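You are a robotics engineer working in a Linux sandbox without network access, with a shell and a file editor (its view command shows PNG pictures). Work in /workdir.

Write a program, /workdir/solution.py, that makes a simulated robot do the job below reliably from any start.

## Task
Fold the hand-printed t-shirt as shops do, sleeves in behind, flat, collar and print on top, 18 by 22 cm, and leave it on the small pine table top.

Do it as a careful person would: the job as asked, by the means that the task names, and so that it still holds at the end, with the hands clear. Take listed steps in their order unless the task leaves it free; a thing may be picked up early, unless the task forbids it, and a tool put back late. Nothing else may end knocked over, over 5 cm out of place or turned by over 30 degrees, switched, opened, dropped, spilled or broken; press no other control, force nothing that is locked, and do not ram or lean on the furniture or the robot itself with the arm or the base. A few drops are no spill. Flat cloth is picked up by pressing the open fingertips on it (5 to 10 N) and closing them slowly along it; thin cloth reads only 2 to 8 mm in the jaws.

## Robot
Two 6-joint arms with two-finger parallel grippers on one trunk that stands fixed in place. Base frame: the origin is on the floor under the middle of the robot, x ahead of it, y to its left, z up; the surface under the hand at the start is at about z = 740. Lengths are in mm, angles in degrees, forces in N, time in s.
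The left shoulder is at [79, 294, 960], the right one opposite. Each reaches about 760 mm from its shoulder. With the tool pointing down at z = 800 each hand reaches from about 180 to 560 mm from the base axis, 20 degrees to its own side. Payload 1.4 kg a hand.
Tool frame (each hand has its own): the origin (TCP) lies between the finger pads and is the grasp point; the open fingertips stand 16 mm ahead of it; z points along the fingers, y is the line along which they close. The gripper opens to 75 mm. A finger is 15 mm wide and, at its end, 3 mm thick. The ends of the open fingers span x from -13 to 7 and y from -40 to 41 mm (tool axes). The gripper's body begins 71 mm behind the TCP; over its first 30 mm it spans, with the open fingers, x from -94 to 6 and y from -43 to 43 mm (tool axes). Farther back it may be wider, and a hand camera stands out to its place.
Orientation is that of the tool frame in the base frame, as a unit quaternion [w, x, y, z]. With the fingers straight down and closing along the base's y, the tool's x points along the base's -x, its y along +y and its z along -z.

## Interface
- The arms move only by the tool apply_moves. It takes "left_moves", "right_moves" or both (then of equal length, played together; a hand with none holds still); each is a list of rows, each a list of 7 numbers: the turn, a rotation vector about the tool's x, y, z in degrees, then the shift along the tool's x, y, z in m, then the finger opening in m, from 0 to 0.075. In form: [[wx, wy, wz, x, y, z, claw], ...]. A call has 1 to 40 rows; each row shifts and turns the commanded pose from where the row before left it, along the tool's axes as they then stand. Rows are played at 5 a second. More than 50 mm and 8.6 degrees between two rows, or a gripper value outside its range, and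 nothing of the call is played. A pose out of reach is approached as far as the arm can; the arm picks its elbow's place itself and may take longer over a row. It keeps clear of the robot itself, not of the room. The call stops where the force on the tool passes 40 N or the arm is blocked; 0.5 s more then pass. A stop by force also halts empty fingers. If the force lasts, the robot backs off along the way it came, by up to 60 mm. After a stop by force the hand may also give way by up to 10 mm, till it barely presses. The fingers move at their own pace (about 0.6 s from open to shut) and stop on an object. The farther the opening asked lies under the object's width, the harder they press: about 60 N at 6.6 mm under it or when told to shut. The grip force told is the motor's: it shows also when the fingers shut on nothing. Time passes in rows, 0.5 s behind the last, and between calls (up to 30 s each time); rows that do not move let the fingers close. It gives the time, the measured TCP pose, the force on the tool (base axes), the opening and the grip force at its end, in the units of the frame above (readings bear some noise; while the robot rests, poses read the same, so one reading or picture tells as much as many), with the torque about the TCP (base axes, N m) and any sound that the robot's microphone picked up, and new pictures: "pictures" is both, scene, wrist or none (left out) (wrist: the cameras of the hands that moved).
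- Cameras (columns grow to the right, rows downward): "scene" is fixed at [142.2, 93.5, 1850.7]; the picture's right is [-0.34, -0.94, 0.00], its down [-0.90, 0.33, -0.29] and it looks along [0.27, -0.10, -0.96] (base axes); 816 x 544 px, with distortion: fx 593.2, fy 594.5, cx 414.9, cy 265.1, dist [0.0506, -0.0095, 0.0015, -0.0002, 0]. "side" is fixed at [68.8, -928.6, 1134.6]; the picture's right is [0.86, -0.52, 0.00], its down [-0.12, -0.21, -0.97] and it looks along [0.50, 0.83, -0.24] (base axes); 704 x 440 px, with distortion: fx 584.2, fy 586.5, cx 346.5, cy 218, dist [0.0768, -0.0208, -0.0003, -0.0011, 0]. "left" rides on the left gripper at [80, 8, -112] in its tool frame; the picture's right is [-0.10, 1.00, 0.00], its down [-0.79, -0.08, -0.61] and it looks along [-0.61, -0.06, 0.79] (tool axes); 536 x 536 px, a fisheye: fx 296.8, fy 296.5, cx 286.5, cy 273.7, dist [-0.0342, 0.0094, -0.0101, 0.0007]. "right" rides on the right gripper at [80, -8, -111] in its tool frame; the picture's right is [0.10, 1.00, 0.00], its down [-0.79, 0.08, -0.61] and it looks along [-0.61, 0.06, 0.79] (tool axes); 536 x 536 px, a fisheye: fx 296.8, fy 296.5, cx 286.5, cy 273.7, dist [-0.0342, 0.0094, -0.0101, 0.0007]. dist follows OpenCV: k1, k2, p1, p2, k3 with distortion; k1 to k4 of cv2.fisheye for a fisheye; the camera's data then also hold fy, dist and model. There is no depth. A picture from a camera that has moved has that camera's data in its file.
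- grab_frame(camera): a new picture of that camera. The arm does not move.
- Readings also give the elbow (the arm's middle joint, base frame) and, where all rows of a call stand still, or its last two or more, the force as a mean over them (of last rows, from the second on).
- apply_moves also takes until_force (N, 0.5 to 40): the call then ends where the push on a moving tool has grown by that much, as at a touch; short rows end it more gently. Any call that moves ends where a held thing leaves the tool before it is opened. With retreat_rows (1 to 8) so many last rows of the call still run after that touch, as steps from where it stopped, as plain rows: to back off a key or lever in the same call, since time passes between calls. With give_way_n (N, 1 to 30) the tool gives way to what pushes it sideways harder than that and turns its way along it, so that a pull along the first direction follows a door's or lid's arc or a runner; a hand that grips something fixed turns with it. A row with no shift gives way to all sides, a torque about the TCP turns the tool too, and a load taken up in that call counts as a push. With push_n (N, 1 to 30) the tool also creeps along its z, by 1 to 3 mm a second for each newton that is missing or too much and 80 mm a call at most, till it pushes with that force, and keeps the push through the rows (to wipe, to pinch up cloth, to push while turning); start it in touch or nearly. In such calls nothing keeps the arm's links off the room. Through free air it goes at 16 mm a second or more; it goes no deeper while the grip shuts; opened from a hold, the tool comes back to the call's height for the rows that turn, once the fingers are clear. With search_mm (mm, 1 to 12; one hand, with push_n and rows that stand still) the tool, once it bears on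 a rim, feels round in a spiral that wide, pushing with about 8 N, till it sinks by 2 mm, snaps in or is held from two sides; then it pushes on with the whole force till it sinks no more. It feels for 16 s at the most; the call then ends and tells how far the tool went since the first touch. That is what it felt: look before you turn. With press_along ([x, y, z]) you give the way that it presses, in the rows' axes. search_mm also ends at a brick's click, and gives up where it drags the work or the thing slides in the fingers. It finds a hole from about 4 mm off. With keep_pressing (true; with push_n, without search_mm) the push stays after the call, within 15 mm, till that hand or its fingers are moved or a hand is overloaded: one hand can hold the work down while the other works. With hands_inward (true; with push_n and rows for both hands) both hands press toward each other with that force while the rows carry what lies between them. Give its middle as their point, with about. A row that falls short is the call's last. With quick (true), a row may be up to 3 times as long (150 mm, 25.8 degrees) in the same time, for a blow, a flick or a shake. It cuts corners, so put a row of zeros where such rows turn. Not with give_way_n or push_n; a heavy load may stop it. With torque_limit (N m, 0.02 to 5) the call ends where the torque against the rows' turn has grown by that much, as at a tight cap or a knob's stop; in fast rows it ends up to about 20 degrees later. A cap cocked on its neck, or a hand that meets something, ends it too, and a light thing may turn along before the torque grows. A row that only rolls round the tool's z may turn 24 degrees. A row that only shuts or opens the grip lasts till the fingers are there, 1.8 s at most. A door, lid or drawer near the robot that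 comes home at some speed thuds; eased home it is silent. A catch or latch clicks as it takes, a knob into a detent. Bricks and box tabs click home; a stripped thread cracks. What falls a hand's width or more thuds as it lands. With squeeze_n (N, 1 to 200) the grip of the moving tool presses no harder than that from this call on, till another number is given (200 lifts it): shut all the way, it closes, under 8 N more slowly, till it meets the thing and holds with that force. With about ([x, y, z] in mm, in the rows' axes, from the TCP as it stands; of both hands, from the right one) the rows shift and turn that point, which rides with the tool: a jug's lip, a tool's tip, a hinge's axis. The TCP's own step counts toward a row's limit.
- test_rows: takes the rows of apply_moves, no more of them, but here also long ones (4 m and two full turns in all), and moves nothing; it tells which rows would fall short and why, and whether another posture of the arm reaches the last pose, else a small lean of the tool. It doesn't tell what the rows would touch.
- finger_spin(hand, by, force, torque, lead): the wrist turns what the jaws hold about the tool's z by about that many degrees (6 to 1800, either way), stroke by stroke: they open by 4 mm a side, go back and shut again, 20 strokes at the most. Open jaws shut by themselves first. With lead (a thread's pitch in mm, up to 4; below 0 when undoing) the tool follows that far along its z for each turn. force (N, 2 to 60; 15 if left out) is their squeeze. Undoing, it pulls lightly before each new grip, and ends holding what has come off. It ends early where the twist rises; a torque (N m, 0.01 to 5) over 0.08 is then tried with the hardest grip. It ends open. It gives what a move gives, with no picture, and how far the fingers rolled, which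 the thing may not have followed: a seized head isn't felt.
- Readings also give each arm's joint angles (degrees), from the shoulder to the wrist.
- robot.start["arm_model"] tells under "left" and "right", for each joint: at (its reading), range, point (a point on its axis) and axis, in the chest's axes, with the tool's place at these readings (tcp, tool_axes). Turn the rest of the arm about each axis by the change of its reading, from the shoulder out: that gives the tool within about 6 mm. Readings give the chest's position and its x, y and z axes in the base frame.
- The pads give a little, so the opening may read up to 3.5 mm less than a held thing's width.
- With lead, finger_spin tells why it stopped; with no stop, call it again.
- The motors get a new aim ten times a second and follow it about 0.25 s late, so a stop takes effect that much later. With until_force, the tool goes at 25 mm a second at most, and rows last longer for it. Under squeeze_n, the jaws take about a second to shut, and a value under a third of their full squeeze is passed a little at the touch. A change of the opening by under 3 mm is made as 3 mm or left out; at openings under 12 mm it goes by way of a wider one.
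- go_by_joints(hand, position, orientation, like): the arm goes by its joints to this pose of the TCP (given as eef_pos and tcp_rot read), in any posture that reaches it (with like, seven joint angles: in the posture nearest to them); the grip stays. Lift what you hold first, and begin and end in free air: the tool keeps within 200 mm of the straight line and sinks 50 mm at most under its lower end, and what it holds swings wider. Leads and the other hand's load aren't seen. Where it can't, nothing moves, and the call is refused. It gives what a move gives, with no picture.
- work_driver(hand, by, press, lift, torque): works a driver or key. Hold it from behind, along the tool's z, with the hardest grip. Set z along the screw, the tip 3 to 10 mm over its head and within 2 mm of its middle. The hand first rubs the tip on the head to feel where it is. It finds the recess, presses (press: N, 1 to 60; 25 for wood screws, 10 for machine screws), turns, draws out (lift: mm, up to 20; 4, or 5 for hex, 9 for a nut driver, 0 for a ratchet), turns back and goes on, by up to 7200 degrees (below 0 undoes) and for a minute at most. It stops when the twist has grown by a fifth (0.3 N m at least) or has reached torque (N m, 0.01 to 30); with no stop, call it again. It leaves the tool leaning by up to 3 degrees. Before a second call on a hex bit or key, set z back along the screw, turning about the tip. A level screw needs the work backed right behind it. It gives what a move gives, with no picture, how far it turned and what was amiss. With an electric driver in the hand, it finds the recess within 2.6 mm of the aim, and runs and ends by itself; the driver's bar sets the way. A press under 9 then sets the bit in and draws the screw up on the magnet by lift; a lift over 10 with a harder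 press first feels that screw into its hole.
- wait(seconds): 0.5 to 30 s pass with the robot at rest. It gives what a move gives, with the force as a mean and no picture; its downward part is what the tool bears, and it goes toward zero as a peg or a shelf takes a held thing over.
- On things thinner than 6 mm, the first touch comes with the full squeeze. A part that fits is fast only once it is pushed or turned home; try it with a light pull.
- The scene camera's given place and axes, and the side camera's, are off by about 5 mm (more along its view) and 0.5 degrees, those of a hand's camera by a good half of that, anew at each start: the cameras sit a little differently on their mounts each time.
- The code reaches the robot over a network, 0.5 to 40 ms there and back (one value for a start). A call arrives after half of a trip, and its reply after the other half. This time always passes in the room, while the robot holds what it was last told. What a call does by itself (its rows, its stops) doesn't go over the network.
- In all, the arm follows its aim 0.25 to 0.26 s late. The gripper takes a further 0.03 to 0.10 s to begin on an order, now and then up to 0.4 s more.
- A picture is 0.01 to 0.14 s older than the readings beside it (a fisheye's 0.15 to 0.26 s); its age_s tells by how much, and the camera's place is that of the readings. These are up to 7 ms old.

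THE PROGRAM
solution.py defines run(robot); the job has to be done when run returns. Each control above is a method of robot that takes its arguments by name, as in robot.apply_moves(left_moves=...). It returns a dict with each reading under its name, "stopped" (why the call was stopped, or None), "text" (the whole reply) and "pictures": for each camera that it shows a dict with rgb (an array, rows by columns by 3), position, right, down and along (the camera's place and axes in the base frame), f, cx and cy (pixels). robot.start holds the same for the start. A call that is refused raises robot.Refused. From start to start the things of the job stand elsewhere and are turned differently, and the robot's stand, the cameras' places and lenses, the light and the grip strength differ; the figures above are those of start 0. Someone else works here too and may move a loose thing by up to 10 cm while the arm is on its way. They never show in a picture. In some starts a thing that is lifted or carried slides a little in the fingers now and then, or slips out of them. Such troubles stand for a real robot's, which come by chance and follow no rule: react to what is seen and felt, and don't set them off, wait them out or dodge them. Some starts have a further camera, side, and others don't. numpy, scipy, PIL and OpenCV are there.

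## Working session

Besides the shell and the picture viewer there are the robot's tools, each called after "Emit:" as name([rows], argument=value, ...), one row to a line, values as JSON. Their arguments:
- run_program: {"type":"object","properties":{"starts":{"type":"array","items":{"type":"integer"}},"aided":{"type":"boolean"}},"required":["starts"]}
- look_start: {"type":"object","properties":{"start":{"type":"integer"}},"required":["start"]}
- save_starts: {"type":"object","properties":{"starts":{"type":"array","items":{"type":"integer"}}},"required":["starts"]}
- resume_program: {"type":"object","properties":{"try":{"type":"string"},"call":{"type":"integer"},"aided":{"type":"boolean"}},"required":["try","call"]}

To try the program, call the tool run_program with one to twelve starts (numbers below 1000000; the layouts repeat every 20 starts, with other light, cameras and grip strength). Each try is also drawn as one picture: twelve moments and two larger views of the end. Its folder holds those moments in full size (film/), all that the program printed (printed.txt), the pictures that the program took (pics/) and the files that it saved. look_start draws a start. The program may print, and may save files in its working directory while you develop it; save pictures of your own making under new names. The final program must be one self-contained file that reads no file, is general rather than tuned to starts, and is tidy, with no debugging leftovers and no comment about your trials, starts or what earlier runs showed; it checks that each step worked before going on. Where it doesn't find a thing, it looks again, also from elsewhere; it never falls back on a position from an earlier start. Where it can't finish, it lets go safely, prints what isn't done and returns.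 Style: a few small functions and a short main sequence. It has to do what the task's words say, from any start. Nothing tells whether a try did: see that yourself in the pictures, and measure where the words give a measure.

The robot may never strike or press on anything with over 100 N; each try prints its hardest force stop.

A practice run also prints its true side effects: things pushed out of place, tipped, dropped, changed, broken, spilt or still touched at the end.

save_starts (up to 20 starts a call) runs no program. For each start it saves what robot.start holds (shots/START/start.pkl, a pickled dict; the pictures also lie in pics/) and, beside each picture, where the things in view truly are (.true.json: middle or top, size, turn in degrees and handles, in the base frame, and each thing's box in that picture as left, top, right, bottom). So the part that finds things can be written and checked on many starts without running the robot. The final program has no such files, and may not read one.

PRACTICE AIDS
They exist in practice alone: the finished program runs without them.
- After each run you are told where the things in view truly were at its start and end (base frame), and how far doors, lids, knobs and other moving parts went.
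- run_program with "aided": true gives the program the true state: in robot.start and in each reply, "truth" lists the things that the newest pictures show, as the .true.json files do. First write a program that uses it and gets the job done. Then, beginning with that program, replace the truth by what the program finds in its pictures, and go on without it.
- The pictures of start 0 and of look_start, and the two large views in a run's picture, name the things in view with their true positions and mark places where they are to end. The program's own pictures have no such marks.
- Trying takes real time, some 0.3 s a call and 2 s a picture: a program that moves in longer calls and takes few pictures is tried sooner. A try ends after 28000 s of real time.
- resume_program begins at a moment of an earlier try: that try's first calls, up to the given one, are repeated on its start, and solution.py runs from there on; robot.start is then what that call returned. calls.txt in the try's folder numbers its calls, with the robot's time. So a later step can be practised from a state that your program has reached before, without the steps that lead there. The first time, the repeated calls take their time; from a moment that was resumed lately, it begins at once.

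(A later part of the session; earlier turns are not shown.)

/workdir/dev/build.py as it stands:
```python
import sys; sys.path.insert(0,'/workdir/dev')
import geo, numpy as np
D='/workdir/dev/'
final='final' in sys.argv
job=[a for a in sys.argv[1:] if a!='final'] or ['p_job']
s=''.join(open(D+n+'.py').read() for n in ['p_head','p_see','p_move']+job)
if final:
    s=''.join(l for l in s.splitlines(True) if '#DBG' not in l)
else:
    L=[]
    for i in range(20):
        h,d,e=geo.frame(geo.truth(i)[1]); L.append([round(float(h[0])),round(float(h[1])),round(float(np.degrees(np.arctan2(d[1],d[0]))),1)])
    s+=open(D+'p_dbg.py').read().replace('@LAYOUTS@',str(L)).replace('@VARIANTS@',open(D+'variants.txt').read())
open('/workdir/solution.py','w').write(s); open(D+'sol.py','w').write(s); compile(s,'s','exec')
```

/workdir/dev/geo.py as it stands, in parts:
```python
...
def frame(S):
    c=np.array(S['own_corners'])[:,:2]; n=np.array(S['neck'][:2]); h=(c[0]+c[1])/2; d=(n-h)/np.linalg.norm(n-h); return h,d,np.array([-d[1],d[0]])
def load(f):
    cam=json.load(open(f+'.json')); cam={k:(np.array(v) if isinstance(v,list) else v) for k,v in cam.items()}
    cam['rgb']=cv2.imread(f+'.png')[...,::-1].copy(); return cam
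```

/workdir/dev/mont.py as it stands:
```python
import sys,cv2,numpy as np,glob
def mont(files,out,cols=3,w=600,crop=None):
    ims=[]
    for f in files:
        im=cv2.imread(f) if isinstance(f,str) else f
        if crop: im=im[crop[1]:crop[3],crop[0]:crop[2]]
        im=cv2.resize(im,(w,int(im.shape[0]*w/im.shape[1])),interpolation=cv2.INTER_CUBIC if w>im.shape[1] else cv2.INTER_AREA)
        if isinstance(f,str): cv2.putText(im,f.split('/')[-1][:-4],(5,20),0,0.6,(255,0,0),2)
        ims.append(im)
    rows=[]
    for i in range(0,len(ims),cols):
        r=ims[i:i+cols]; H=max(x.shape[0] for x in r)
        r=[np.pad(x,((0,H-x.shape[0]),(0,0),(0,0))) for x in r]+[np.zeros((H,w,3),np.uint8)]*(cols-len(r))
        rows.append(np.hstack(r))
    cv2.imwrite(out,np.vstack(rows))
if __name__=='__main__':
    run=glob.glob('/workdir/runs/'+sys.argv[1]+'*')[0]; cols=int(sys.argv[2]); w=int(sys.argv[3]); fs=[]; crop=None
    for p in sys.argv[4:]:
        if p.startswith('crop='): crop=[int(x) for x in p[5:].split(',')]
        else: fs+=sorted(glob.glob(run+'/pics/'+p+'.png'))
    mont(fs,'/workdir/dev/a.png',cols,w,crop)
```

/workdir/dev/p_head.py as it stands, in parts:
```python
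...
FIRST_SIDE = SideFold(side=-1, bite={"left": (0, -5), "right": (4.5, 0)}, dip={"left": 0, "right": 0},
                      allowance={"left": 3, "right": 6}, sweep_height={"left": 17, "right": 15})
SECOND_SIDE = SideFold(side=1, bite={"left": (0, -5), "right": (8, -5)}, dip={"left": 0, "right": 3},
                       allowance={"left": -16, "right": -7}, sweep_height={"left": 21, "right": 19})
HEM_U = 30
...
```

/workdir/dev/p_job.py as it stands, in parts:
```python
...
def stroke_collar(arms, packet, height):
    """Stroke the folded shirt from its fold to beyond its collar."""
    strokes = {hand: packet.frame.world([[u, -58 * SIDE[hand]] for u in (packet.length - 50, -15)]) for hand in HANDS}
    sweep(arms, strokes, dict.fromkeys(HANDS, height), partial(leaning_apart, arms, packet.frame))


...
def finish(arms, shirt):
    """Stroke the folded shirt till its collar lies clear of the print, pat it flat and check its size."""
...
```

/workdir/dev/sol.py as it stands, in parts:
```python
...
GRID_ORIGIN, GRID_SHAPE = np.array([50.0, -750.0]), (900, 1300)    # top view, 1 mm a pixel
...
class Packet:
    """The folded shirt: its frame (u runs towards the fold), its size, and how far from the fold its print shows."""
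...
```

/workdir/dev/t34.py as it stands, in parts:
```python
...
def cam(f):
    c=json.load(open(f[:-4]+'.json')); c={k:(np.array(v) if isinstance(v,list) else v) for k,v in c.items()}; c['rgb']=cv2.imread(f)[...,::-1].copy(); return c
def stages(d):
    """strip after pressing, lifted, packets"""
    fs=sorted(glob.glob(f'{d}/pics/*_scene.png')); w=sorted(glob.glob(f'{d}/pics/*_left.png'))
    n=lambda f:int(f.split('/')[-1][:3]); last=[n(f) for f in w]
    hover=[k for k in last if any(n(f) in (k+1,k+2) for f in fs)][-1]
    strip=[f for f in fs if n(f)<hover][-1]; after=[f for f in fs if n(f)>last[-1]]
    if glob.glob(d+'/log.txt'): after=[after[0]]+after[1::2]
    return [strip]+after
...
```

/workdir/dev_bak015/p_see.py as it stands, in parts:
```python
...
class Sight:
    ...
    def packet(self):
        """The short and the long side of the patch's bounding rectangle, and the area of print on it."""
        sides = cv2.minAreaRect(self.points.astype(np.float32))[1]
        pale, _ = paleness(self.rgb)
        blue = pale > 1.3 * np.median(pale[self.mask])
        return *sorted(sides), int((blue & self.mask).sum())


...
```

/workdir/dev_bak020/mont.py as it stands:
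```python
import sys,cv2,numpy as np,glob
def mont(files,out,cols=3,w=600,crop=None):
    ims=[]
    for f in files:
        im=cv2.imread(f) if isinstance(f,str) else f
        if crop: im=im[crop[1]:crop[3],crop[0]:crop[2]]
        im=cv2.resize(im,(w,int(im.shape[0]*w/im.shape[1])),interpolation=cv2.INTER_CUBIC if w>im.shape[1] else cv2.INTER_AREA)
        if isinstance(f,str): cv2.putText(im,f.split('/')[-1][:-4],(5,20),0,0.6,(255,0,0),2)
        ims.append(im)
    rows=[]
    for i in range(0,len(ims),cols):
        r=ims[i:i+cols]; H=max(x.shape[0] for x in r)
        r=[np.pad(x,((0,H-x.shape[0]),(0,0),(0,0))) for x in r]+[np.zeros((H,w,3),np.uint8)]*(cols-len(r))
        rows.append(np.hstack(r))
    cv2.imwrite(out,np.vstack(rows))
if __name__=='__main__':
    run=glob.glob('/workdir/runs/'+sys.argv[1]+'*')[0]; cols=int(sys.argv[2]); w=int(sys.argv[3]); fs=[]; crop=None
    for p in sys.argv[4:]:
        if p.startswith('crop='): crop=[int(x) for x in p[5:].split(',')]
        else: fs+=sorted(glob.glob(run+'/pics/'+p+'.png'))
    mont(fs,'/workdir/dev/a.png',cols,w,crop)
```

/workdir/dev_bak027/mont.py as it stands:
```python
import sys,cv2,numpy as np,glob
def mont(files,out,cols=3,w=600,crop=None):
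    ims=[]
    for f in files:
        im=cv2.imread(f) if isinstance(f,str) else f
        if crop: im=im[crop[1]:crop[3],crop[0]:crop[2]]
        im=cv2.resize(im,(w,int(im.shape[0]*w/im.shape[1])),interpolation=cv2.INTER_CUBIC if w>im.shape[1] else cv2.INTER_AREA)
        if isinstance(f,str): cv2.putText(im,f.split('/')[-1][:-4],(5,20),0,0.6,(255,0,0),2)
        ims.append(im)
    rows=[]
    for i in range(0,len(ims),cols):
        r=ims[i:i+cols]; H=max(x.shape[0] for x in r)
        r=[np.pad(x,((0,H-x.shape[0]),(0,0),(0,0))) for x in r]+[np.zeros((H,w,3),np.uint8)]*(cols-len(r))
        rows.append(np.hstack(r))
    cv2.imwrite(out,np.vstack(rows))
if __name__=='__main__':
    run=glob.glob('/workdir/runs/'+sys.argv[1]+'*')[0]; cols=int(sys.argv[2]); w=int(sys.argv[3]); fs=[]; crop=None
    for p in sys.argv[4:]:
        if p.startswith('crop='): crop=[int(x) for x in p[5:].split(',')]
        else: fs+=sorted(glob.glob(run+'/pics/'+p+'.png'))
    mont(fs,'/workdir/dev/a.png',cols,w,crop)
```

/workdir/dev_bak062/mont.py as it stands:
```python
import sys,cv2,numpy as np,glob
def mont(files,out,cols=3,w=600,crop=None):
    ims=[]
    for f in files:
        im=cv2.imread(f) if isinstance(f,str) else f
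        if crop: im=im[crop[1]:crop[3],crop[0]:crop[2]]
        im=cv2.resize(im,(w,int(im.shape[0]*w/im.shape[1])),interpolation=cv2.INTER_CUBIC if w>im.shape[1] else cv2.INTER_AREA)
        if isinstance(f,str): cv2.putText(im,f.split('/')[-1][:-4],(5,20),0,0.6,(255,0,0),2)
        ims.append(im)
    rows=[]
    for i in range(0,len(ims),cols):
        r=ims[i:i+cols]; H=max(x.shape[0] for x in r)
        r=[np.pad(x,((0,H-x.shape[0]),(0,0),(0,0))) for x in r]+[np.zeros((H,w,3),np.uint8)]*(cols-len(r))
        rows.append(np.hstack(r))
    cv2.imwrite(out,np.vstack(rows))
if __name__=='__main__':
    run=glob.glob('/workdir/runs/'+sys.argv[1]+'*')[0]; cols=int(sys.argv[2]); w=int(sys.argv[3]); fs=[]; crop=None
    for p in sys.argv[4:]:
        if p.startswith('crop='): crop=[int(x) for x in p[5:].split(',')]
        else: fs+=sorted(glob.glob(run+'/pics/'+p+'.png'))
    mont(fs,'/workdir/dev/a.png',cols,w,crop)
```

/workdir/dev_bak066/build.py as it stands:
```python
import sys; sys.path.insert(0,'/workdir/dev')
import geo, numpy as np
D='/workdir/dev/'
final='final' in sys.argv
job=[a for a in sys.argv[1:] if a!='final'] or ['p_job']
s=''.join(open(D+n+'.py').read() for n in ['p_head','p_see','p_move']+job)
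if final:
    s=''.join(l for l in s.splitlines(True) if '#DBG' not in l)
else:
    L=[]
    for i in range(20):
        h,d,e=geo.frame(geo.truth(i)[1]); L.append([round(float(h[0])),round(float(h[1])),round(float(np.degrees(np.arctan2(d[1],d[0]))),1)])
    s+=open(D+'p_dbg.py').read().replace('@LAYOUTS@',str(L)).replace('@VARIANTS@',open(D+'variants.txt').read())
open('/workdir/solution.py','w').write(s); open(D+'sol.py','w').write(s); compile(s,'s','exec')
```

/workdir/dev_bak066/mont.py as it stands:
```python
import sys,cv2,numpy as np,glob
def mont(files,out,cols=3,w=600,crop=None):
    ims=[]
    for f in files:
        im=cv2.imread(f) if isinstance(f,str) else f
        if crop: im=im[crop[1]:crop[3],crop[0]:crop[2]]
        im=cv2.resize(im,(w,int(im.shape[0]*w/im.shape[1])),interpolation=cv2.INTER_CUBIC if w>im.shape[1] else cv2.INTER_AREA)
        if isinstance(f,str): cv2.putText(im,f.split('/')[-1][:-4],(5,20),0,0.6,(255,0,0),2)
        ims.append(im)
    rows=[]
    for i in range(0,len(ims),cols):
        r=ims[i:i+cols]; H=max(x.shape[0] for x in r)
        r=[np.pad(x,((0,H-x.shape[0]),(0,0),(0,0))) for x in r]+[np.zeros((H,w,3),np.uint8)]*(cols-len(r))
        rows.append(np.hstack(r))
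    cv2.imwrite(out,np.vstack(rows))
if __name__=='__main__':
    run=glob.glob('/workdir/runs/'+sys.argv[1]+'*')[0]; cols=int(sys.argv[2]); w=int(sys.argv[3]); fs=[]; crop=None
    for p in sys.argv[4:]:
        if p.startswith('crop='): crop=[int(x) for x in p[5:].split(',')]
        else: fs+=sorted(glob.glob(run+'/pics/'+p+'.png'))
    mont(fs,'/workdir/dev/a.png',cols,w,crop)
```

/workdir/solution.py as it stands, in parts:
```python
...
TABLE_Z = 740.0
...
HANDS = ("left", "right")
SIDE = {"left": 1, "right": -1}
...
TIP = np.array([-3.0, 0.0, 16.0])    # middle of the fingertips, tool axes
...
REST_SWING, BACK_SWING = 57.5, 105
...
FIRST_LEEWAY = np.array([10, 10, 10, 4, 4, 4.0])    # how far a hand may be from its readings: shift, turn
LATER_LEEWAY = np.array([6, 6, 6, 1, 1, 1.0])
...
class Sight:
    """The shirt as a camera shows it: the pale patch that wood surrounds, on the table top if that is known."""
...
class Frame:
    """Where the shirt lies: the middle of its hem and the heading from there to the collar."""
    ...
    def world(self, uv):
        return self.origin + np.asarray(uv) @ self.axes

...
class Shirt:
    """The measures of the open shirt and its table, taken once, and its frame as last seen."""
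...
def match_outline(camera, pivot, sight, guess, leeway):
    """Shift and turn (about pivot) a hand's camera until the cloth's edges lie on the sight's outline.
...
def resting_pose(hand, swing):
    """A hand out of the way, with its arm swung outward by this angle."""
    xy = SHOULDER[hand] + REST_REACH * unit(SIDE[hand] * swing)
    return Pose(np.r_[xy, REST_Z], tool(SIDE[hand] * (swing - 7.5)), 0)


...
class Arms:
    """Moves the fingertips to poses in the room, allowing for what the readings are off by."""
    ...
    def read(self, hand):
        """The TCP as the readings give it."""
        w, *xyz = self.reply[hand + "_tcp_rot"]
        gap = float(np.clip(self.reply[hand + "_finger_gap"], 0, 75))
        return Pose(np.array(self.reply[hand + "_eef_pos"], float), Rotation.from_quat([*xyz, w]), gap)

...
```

View /workdir/dev/a.png

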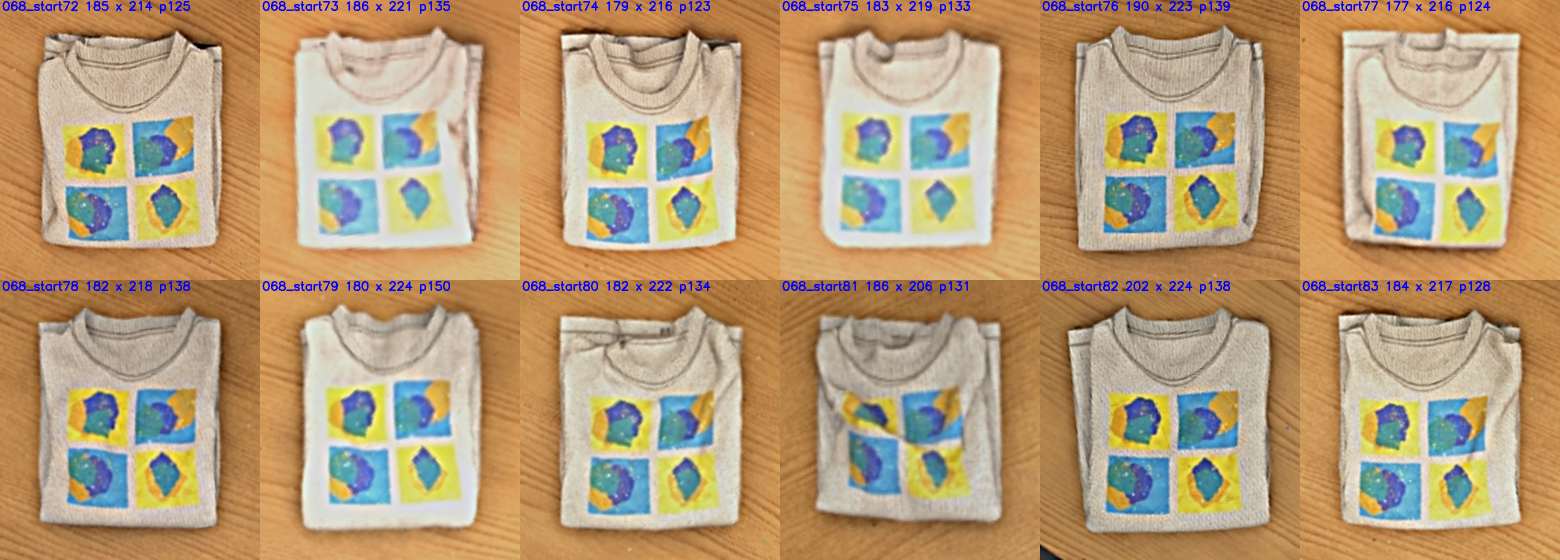

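```bash
cd /workdir; cat dev/t35.py dev/t34.py; python3 dev/t35.py 068_72 068_74 068_77 068_80 068_81 068_82 068_83 067_60
```

```text
# packet after the fold, the strokes and the pats
import sys; sys.path.insert(0,'/workdir/dev')
from t34 import *
ims=[]
for a in sys.argv[1:]:
    d='/workdir/runs/'+a.replace('_','_start'); st=stages(d)[2:]
    fs=sorted(glob.glob(f'{d}/pics/*_scene.png')); table=Sight(cam(fs[1]),743).table()[0]
    for f in (st[0],st[-2] if len(st)>2 else st[-1],st[-1]):
        s=Sight(cam(f),743,table); P=Packet(s)
        F=Frame(P.frame.world([P.length/2,0]),P.frame.heading+180)
        uv=np.moveaxis(np.mgrid[130:-130:-0.5,115:-115:-0.5],0,-1); p=(F.world(uv)-GRID_ORIGIN).astype(np.float32)
        im=cv2.remap(s.rgb[...,::-1].copy(),p[...,1],p[...,0],cv2.INTER_CUBIC)
        g=cv2.GaussianBlur(im,(0,0),10); im=cv2.addWeighted(im,1.8,g,-0.95,0)
        cv2.putText(im,'%s %.0fx%.0f p%.0f'%(a,P.width,P.length,P.print_reach),(4,24),0,0.9,(255,0,0),2); ims.append(im)
mont(ims,'/workdir/dev/a.png',9,215)
# top views of the last scene pictures of some runs, same crop in the base frame (x up, y left)
import sys; sys.path.insert(0,'/workdir/dev')
import glob, json, cv2, numpy as np
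from mont import mont
from sol import *
def cam(f):
    c=json.load(open(f[:-4]+'.json')); c={k:(np.array(v) if isinstance(v,list) else v) for k,v in c.items()}; c['rgb']=cv2.imread(f)[...,::-1].copy(); return c
def stages(d):
    """strip after pressing, lifted, packets"""
    fs=sorted(glob.glob(f'{d}/pics/*_scene.png')); w=sorted(glob.glob(f'{d}/pics/*_left.png'))
    n=lambda f:int(f.split('/')[-1][:3]); last=[n(f) for f in w]
    hover=[k for k in last if any(n(f) in (k+1,k+2) for f in fs)][-1]
    strip=[f for f in fs if n(f)<hover][-1]; after=[f for f in fs if n(f)>last[-1]]
    if glob.glob(d+'/log.txt'): after=[after[0]]+after[1::2]
    return [strip]+after
if __name__=='__main__':
  ims=[]
  for a in sys.argv[1:]:
    d='/workdir/runs/'+a.replace('_','_start')
    for f in (stages(d)+[None]*5)[:4]:
        t=top_view(cam(f),743)[170:700,560:960][::-1,::-1,::-1].copy()
        g=cv2.GaussianBlur(t,(0,0),10); t=cv2.addWeighted(t,1.9,g,-1.0,0)
        cv2.putText(t,a+' '+f[-13:-10],(4,20),0,0.7,(255,0,0),2); ims.append(t)
  mont(ims,'/workdir/dev/a.png',4,400)
```

View /workdir/dev/a.png

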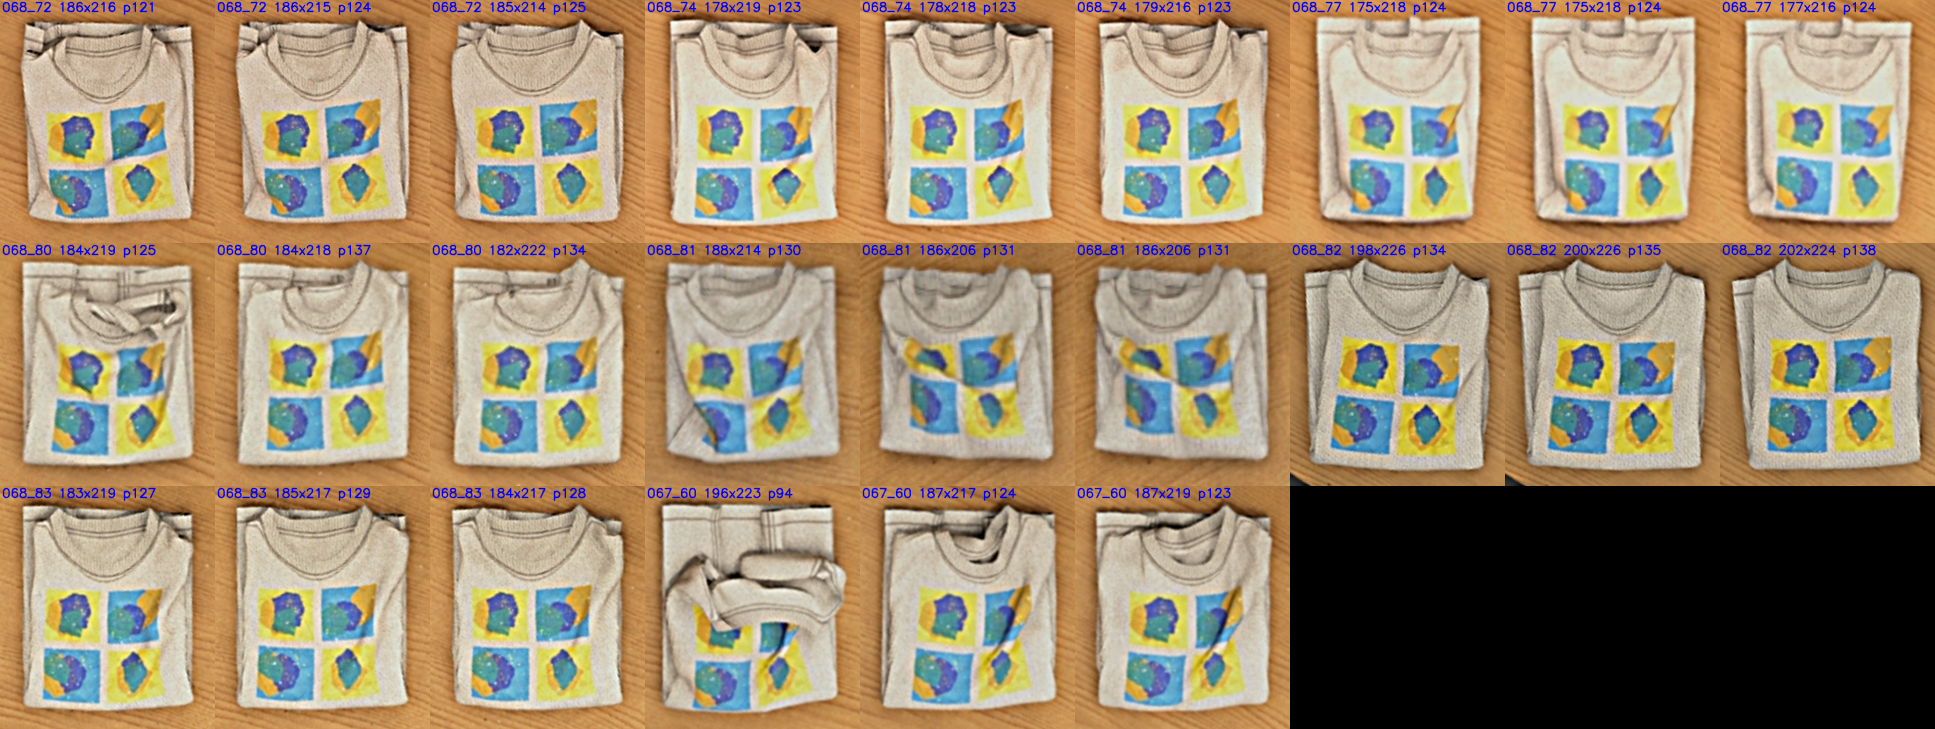

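```bash
cd /workdir; cat dev/resume.py; tail -60 runs/068_start81/calls.txt | cut -c1-160; ls runs/068_start81/pics | tail -12
```

```text
# builds a solution.py that resumes run 027 before the shoulder pinch; argv[1] = python code run before the fold
import sys,re,json,glob,base64,subprocess,numpy as np,cv2
subprocess.run(['python3','/workdir/dev/build.py'],check=True)
sys.path.insert(0,'/workdir/dev')
import sol
def cam(f):
    c=json.load(open(f[:-4]+'.json')); c={k:(np.array(v) if isinstance(v,list) else v) for k,v in c.items()}; c['rgb']=cv2.imread(f)[...,::-1].copy(); return c
S={}
for s in (48,42):
    d='/workdir/runs/063_start%d'%s; t=open(d+'/log.txt').read(); t0=t[:t.index('   shoulders')]
    v=lambda x:[float(y) for y in x.split()]
    m=re.findall(r'look \[(.*?)\] (\S+)',t0)[-1]
    f=sorted(glob.glob(d+'/pics/*_scene.png'))[1]
    C=[l.split() for l in open(d+'/calls.txt') if l[0].isdigit()]; seq=''.join({'apply_moves':'a','grab_frame':'g','go_by_joints':'j','wait':'w'}[c[3]] for c in C)
    i=seq.rindex('jg',0,seq.rindex('aggaggaag'))+1; R,tm=int(C[i][0]),float(C[i][1])
    S[s]=dict(call=R,time=tm,frame=(v(m[0]),float(m[1])),error={h:v(re.findall(r'calibrate %s \[(.*?)\]'%h,t0)[-1]) for h in sol.HANDS},
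       cam=json.load(open(f[:-4]+'.json')),png=base64.b64encode(cv2.imencode('.jpg',cv2.imread(f),[1,97])[1]).decode())
    print(s,R,tm,end='; ')
src=open('/workdir/solution.py').read()+'''
import base64
STATES=%r
def run(robot):
    pos=np.array(robot.start["pictures"]["scene"]["position"])
    st=min(STATES.values(),key=lambda s:np.linalg.norm(pos-s["cam"]["position"]))
    c={k:(np.array(v) if isinstance(v,list) else v) for k,v in st["cam"].items()}
    c["rgb"]=cv2.imdecode(np.frombuffer(base64.b64decode(st["png"]),np.uint8),1)[...,::-1].copy()
    shirt=Shirt(Sight(c,TABLE_Z+3)); shirt.folded_sides=[-1,1]; shirt.frame=Frame(*st["frame"])
    arms=Arms.__new__(Arms); arms.robot=robot; arms.reply=robot.wait(seconds=0.5)
    arms.aim={h:resting_pose(h,REST_SWING) for h in HANDS}
    arms.error={h:np.array(st["error"][h]) for h in HANDS}; arms.leeway={h:LATER_LEEWAY for h in HANDS}; arms.offsets={h:[] for h in HANDS}
    shirt.locate(Sight(robot.start["pictures"]["scene"],TABLE_Z+3,shirt.table))
    last=work_places(shirt)[2]; slide(arms,shirt,last); work_at(arms,shirt,last,fold_in_half); finish(arms,shirt)
    p=see(arms,Packet,shirt.table); snap(arms,"side","scene")
    print(round(p.width),round(p.length),round(p.print_reach),"real",round(_time.time()-_T0))
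%s
'''%(S,sys.argv[1] if len(sys.argv)>1 else '')
compile(src,'s','exec'); open('/workdir/solution.py','w').write(src)
109 144.7 s apply_moves
110 146.2 s apply_moves
111 147.8 s apply_moves
112 149.3 s apply_moves
113 150.8 s apply_moves
114 152.2 s apply_moves
115 153.8 s apply_moves
116 155.8 s go_by_joints
117 157.6 s go_by_joints
118 157.6 s grab_frame
119 158.9 s apply_moves
120 162.8 s apply_moves
121 163.7 s apply_moves
122 165.9 s apply_moves
123 167.2 s apply_moves
124 168.5 s apply_moves
125 169.5 s apply_moves
126 171.6 s apply_moves
127 172.9 s apply_moves
128 174.3 s apply_moves
129 175.2 s apply_moves
130 177.3 s apply_moves
131 178.7 s apply_moves
132 180.0 s apply_moves
133 180.9 s apply_moves
134 183.1 s apply_moves
135 184.8 s apply_moves
136 186.5 s go_by_joints
137 188.3 s go_by_joints
138 188.3 s grab_frame
139 193.6 s apply_moves
140 195.2 s apply_moves
141 195.2 s grab_frame
142 196.3 s apply_moves
143 197.5 s apply_moves
144 198.6 s apply_moves
145 199.7 s apply_moves
146 202.1 s apply_moves
147 206.5 s apply_moves
148 206.5 s grab_frame
149 210.8 s apply_moves
150 211.7 s apply_moves
151 213.1 s apply_moves
152 214.4 s apply_moves
153 215.5 s apply_moves
154 217.2 s go_by_joints
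155 218.8 s go_by_joints
156 218.8 s grab_frame
157 220.1 s apply_moves
158 224.1 s apply_moves
159 225.0 s apply_moves
160 225.9 s apply_moves
161 227.3 s apply_moves
162 228.6 s apply_moves
163 230.1 s apply_moves
164 231.3 s apply_moves
165 232.4 s apply_moves
166 234.0 s go_by_joints
167 235.7 s go_by_joints
168 235.7 s grab_frame
167_scene.json
167_scene.png
171_left.json
171_left.png
171_right.json
171_right.png
175_scene.json
175_scene.png
184_scene.json
184_scene.png
197_scene.json
197_scene.png
```

```bash
cd /workdir; ls runs/068_start81/pics | grep png | tail -12; cat > dev/resume2.py <<'EOF'
# builds a solution.py that resumes tries after the last fold and does the finish; argv[1] = python code appended
import sys,json,glob,base64,subprocess,pickle,numpy as np,cv2
subprocess.run(['python3','/workdir/dev/build.py'],check=True)
sys.path.insert(0,'/workdir/dev')
from t34 import *
st0=pickle.load(open(sorted(glob.glob('/workdir/shots/*/start.pkl'))[0],'rb'))
def tcp_of(h,c):
    w,*xyz=st0[h+'_tcp_rot']; R0=Rotation.from_quat([*xyz,w]); c0=st0['pictures'][h]
    ax=lambda c:Rotation.from_matrix(np.array([c['right'],c['down'],c['along']]).T)
    R=ax(c)*(R0.inv()*ax(c0)).inv(); p=R0.inv().apply(np.array(c0['position'])-st0[h+'_eef_pos'])
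    return np.array(c['position'])-R.apply(p),R
S={}
for name in sys.argv[2:]:
    d='/workdir/runs/'+name.replace('_','_start'); fs=sorted(glob.glob(d+'/pics/*_scene.png'))
    table=Sight(cam(fs[1]),743).table()[0]; strip=Sight(cam(stages(d)[0]),743,table); err={}
    for h in HANDS:
        e,lw=np.zeros(6),FIRST_LEEWAY
        for f in sorted(glob.glob(f'{d}/pics/*_{h}.png'))[-2:]:
            c=cam(f); p,R=tcp_of(h,c); tip=p+R.apply(TIP); e,n=match_outline(c,tip,strip,e,lw); lw=LATER_LEEWAY
        e[2]=TABLE_Z+2-tip[2]; err[h]=e.round(1).tolist()
    C=[l.split() for l in open(d+'/calls.txt') if l[0].isdigit()]; seq=''.join({'apply_moves':'a','grab_frame':'g','go_by_joints':'j','wait':'w'}[c[3]] for c in C)
    i=seq.index('jg',seq.rindex('aag'))+1
    S[name]=dict(error=err,cam=json.load(open(fs[1][:-4]+'.json')),png=base64.b64encode(cv2.imencode('.jpg',cv2.imread(fs[1]),[1,97])[1]).decode())
    print(name,'call',C[i][0],err)
src=open('/workdir/solution.py').read()+'''
import base64
STATES=%r
def run(robot):
    pos=np.array(robot.start["pictures"]["scene"]["position"])
    st=min(STATES.values(),key=lambda s:np.linalg.norm(pos-s["cam"]["position"]))
    c={k:(np.array(v) if isinstance(v,list) else v) for k,v in st["cam"].items()}
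    c["rgb"]=cv2.imdecode(np.frombuffer(base64.b64decode(st["png"]),np.uint8),1)[...,::-1].copy()
    shirt=Shirt(Sight(c,TABLE_Z+3)); shirt.frame=Frame((0,0),-165)
    arms=Arms.__new__(Arms); arms.robot=robot; arms.reply=robot.wait(seconds=0.5)
    arms.aim={h:resting_pose(h,REST_SWING) for h in HANDS}
    arms.error={h:np.array(st["error"][h]) for h in HANDS}; arms.leeway={h:LATER_LEEWAY for h in HANDS}; arms.offsets={h:[] for h in HANDS}
    finish(arms,shirt)
    print("real",round(_time.time()-_T0))
%s
'''%(S,sys.argv[1])
compile(src,'s','exec'); open('/workdir/solution.py','w').write(src)
EOF
python3 - <<'EOF'
import re
p='/workdir/dev/p_job.py'; s=open(p).read()
s=s.replace('''    """Stroke the folded shirt from its fold to beyond its collar."""
    strokes = {hand: packet.frame.world([[u, -58 * SIDE[hand]] for u in (packet.length - 50, -15)]) for hand in HANDS}
''','''    """Stroke the folded shirt from its print to beyond its collar, keeping off the bulge at its fold."""
    start = packet.length - np.clip(packet.print_reach - 40, 50, 85)
    strokes = {hand: packet.frame.world([[u, -58 * SIDE[hand]] for u in (start, -15)]) for hand in HANDS}
''')
open(p,'w').write(s)
EOF
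python3 dev/resume2.py '' 068_81 068_72 068_80
```

```text
123_right.png
124_scene.png
141_scene.png
164_scene.png
166_left.png
166_right.png
167_scene.png
171_left.png
171_right.png
175_scene.png
184_scene.png
197_scene.png
068_81 call 156 {'left': [5.0, 8.7, -4.6, 2.2, 0.5, 1.5], 'right': [-4.1, -9.7, -3.8, -2.0, -0.8, -4.5]}
068_72 call 165 {'left': [-0.2, 10.1, -3.6, 3.3, 0.9, -1.2], 'right': [-0.6, 7.3, -3.7, -3.6, 1.1, -2.7]}
068_80 call 161 {'left': [6.2, 8.5, -4.3, 3.8, 2.2, 0.2], 'right': [6.5, -9.4, -6.9, -3.7, 2.5, -0.9]}
```

Emit:
resume_program(try="068_start81", call=156)

```text
start 81: the program ran to its end; ended at 265 s after 39 calls; force stops 0; side effects: none; picture: runs/069_start81/film.png
truly, at the start (base frame, mm): small pine table top top [470.0, -139.0, 740.0], turned -90.0 degrees; hand-printed t-shirt middle [438.0, -157.0, 742.0], its own corners (two of the hem, then the upper outer ends) [[210.0, -327.0, 742.0], [204.0, 6.0, 742.0], [549.0, 97.0, 742.0], [557.0, -407.0, 742.0]], the middle of its top edge [641.0, -153.0, 742.0], 100% lying open
truly, at the end (base frame, mm): small pine table top top [470.0, -139.0, 740.0], turned -90.0 degrees; hand-printed t-shirt middle [430.0, 7.0, 754.0], its own corners (two of the hem, then the upper outer ends) [[527.0, 62.0, 752.0], [524.0, 16.0, 751.0], [483.0, -11.0, 749.0], [435.0, -40.0, 754.0]], the middle of its top edge [518.0, 39.0, 746.0], 25% lying open; red boat layer middle [295.0, -650.0, 791.0], turned -90.0 degrees; green dune layer middle [338.0, -649.0, 791.0], turned -90.0 degrees; yellow sky layer middle [379.0, -650.0, 791.0], turned -90.0 degrees; blue wave layer middle [421.0, -650.0, 791.0], turned -90.0 degrees; layer stand middle [400.0,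 -650.0, 751.0], turned -90.0 degrees; white window layer middle [461.0, -649.0, 791.0], turned -90.0 degrees; purple cliff layer middle [505.0, -649.0, 791.0], turned -90.0 degrees; tunnel card plinth middle [375.0, -839.0, 750.0], turned -90.0 degrees
The folded shirt measures 187 by 216 mm.
real 937
```

```bash
cd /workdir; cat > dev/t37.py <<'EOF'
# all scene pictures of resumed finishing runs as packets
import sys; sys.path.insert(0,'/workdir/dev')
from t34 import *
ims=[]
for a in sys.argv[1:]:
    a,b=a.split(':'); d='/workdir/runs/'+a.replace('_','_start'); table=Sight(cam(sorted(glob.glob('/workdir/runs/'+b.replace('_','_start')+'/pics/*_scene.png'))[1]),743).table()[0]
    fs=sorted(glob.glob(f'{d}/pics/*_scene.png'))
    for f in fs[-6:][::2]:
        s=Sight(cam(f),743,table); P=Packet(s)
        F=Frame(P.frame.world([P.length/2,0]),P.frame.heading+180)
        uv=np.moveaxis(np.mgrid[130:-130:-0.5,115:-115:-0.5],0,-1); p=(F.world(uv)-GRID_ORIGIN).astype(np.float32)
        im=cv2.remap(s.rgb[...,::-1].copy(),p[...,1],p[...,0],cv2.INTER_CUBIC)
        g=cv2.GaussianBlur(im,(0,0),10); im=cv2.addWeighted(im,1.8,g,-0.95,0)
        cv2.putText(im,'%s %.0fx%.0f p%.0f h%.0f'%(a,P.width,P.length,P.print_reach,P.frame.heading),(4,24),0,0.8,(255,0,0),2); ims.append(im)
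mont(ims,'/workdir/dev/a.png',6 if len(ims)>3 else 3,280)
EOF
python3 dev/t37.py 069_81:068_81
```

```text
(no output)
```

View /workdir/dev/a.png

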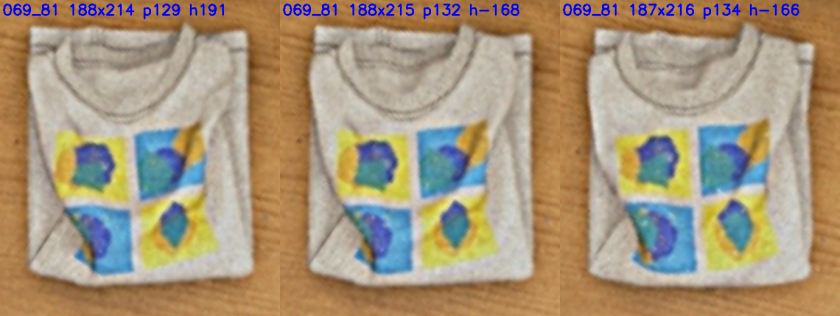

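```bash
cd /workdir; sed -i 's/allowance={"left": 3, "right": 6}/allowance={"left": 1.5, "right": 6}/; s/allowance={"left": -16, "right": -7}/allowance={"left": -19, "right": -7}/' dev/p_head.py; grep -n allowance= dev/p_head.py; python3 dev/build.py final; python3 dev/names.py; awk 'length>120' solution.py; diff solution.py final_v1.py; cp solution.py final_v2.py
```

```text
53:                      allowance={"left": 1.5, "right": 6}, sweep_height={"left": 17, "right": 15})
55:                       allowance={"left": -19, "right": -7}, sweep_height={"left": 21, "right": 19})
undefined {}
unused ['run', '__init__', '_']
shirt set()
arms set()
packet set()
sight set()
self set()
frame set()
fold {'dip', 'bite', 'allowance', 'side', 'sweep_height'}
place {'turn', 'back', 'lean', 'spots', 'middle', 'swerve'}
53c53
<                       allowance={"left": 1.5, "right": 6}, sweep_height={"left": 17, "right": 15})
---
>                       allowance={"left": 3, "right": 6}, sweep_height={"left": 17, "right": 15})
55c55
<                        allowance={"left": -19, "right": -7}, sweep_height={"left": 21, "right": 19})
---
>                        allowance={"left": -16, "right": -7}, sweep_height={"left": 21, "right": 19})
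924,926c924,925
<     """Stroke the folded shirt from its print to beyond its collar, keeping off the bulge at its fold."""
<     start = packet.length - np.clip(packet.print_reach - 40, 50, 85)
<     strokes = {hand: packet.frame.world([[u, -58 * SIDE[hand]] for u in (start, -15)]) for hand in HANDS}
---
>     """Stroke the folded shirt from its fold to beyond its collar."""
>     strokes = {hand: packet.frame.world([[u, -58 * SIDE[hand]] for u in (packet.length - 50, -15)]) for hand in HANDS}
```

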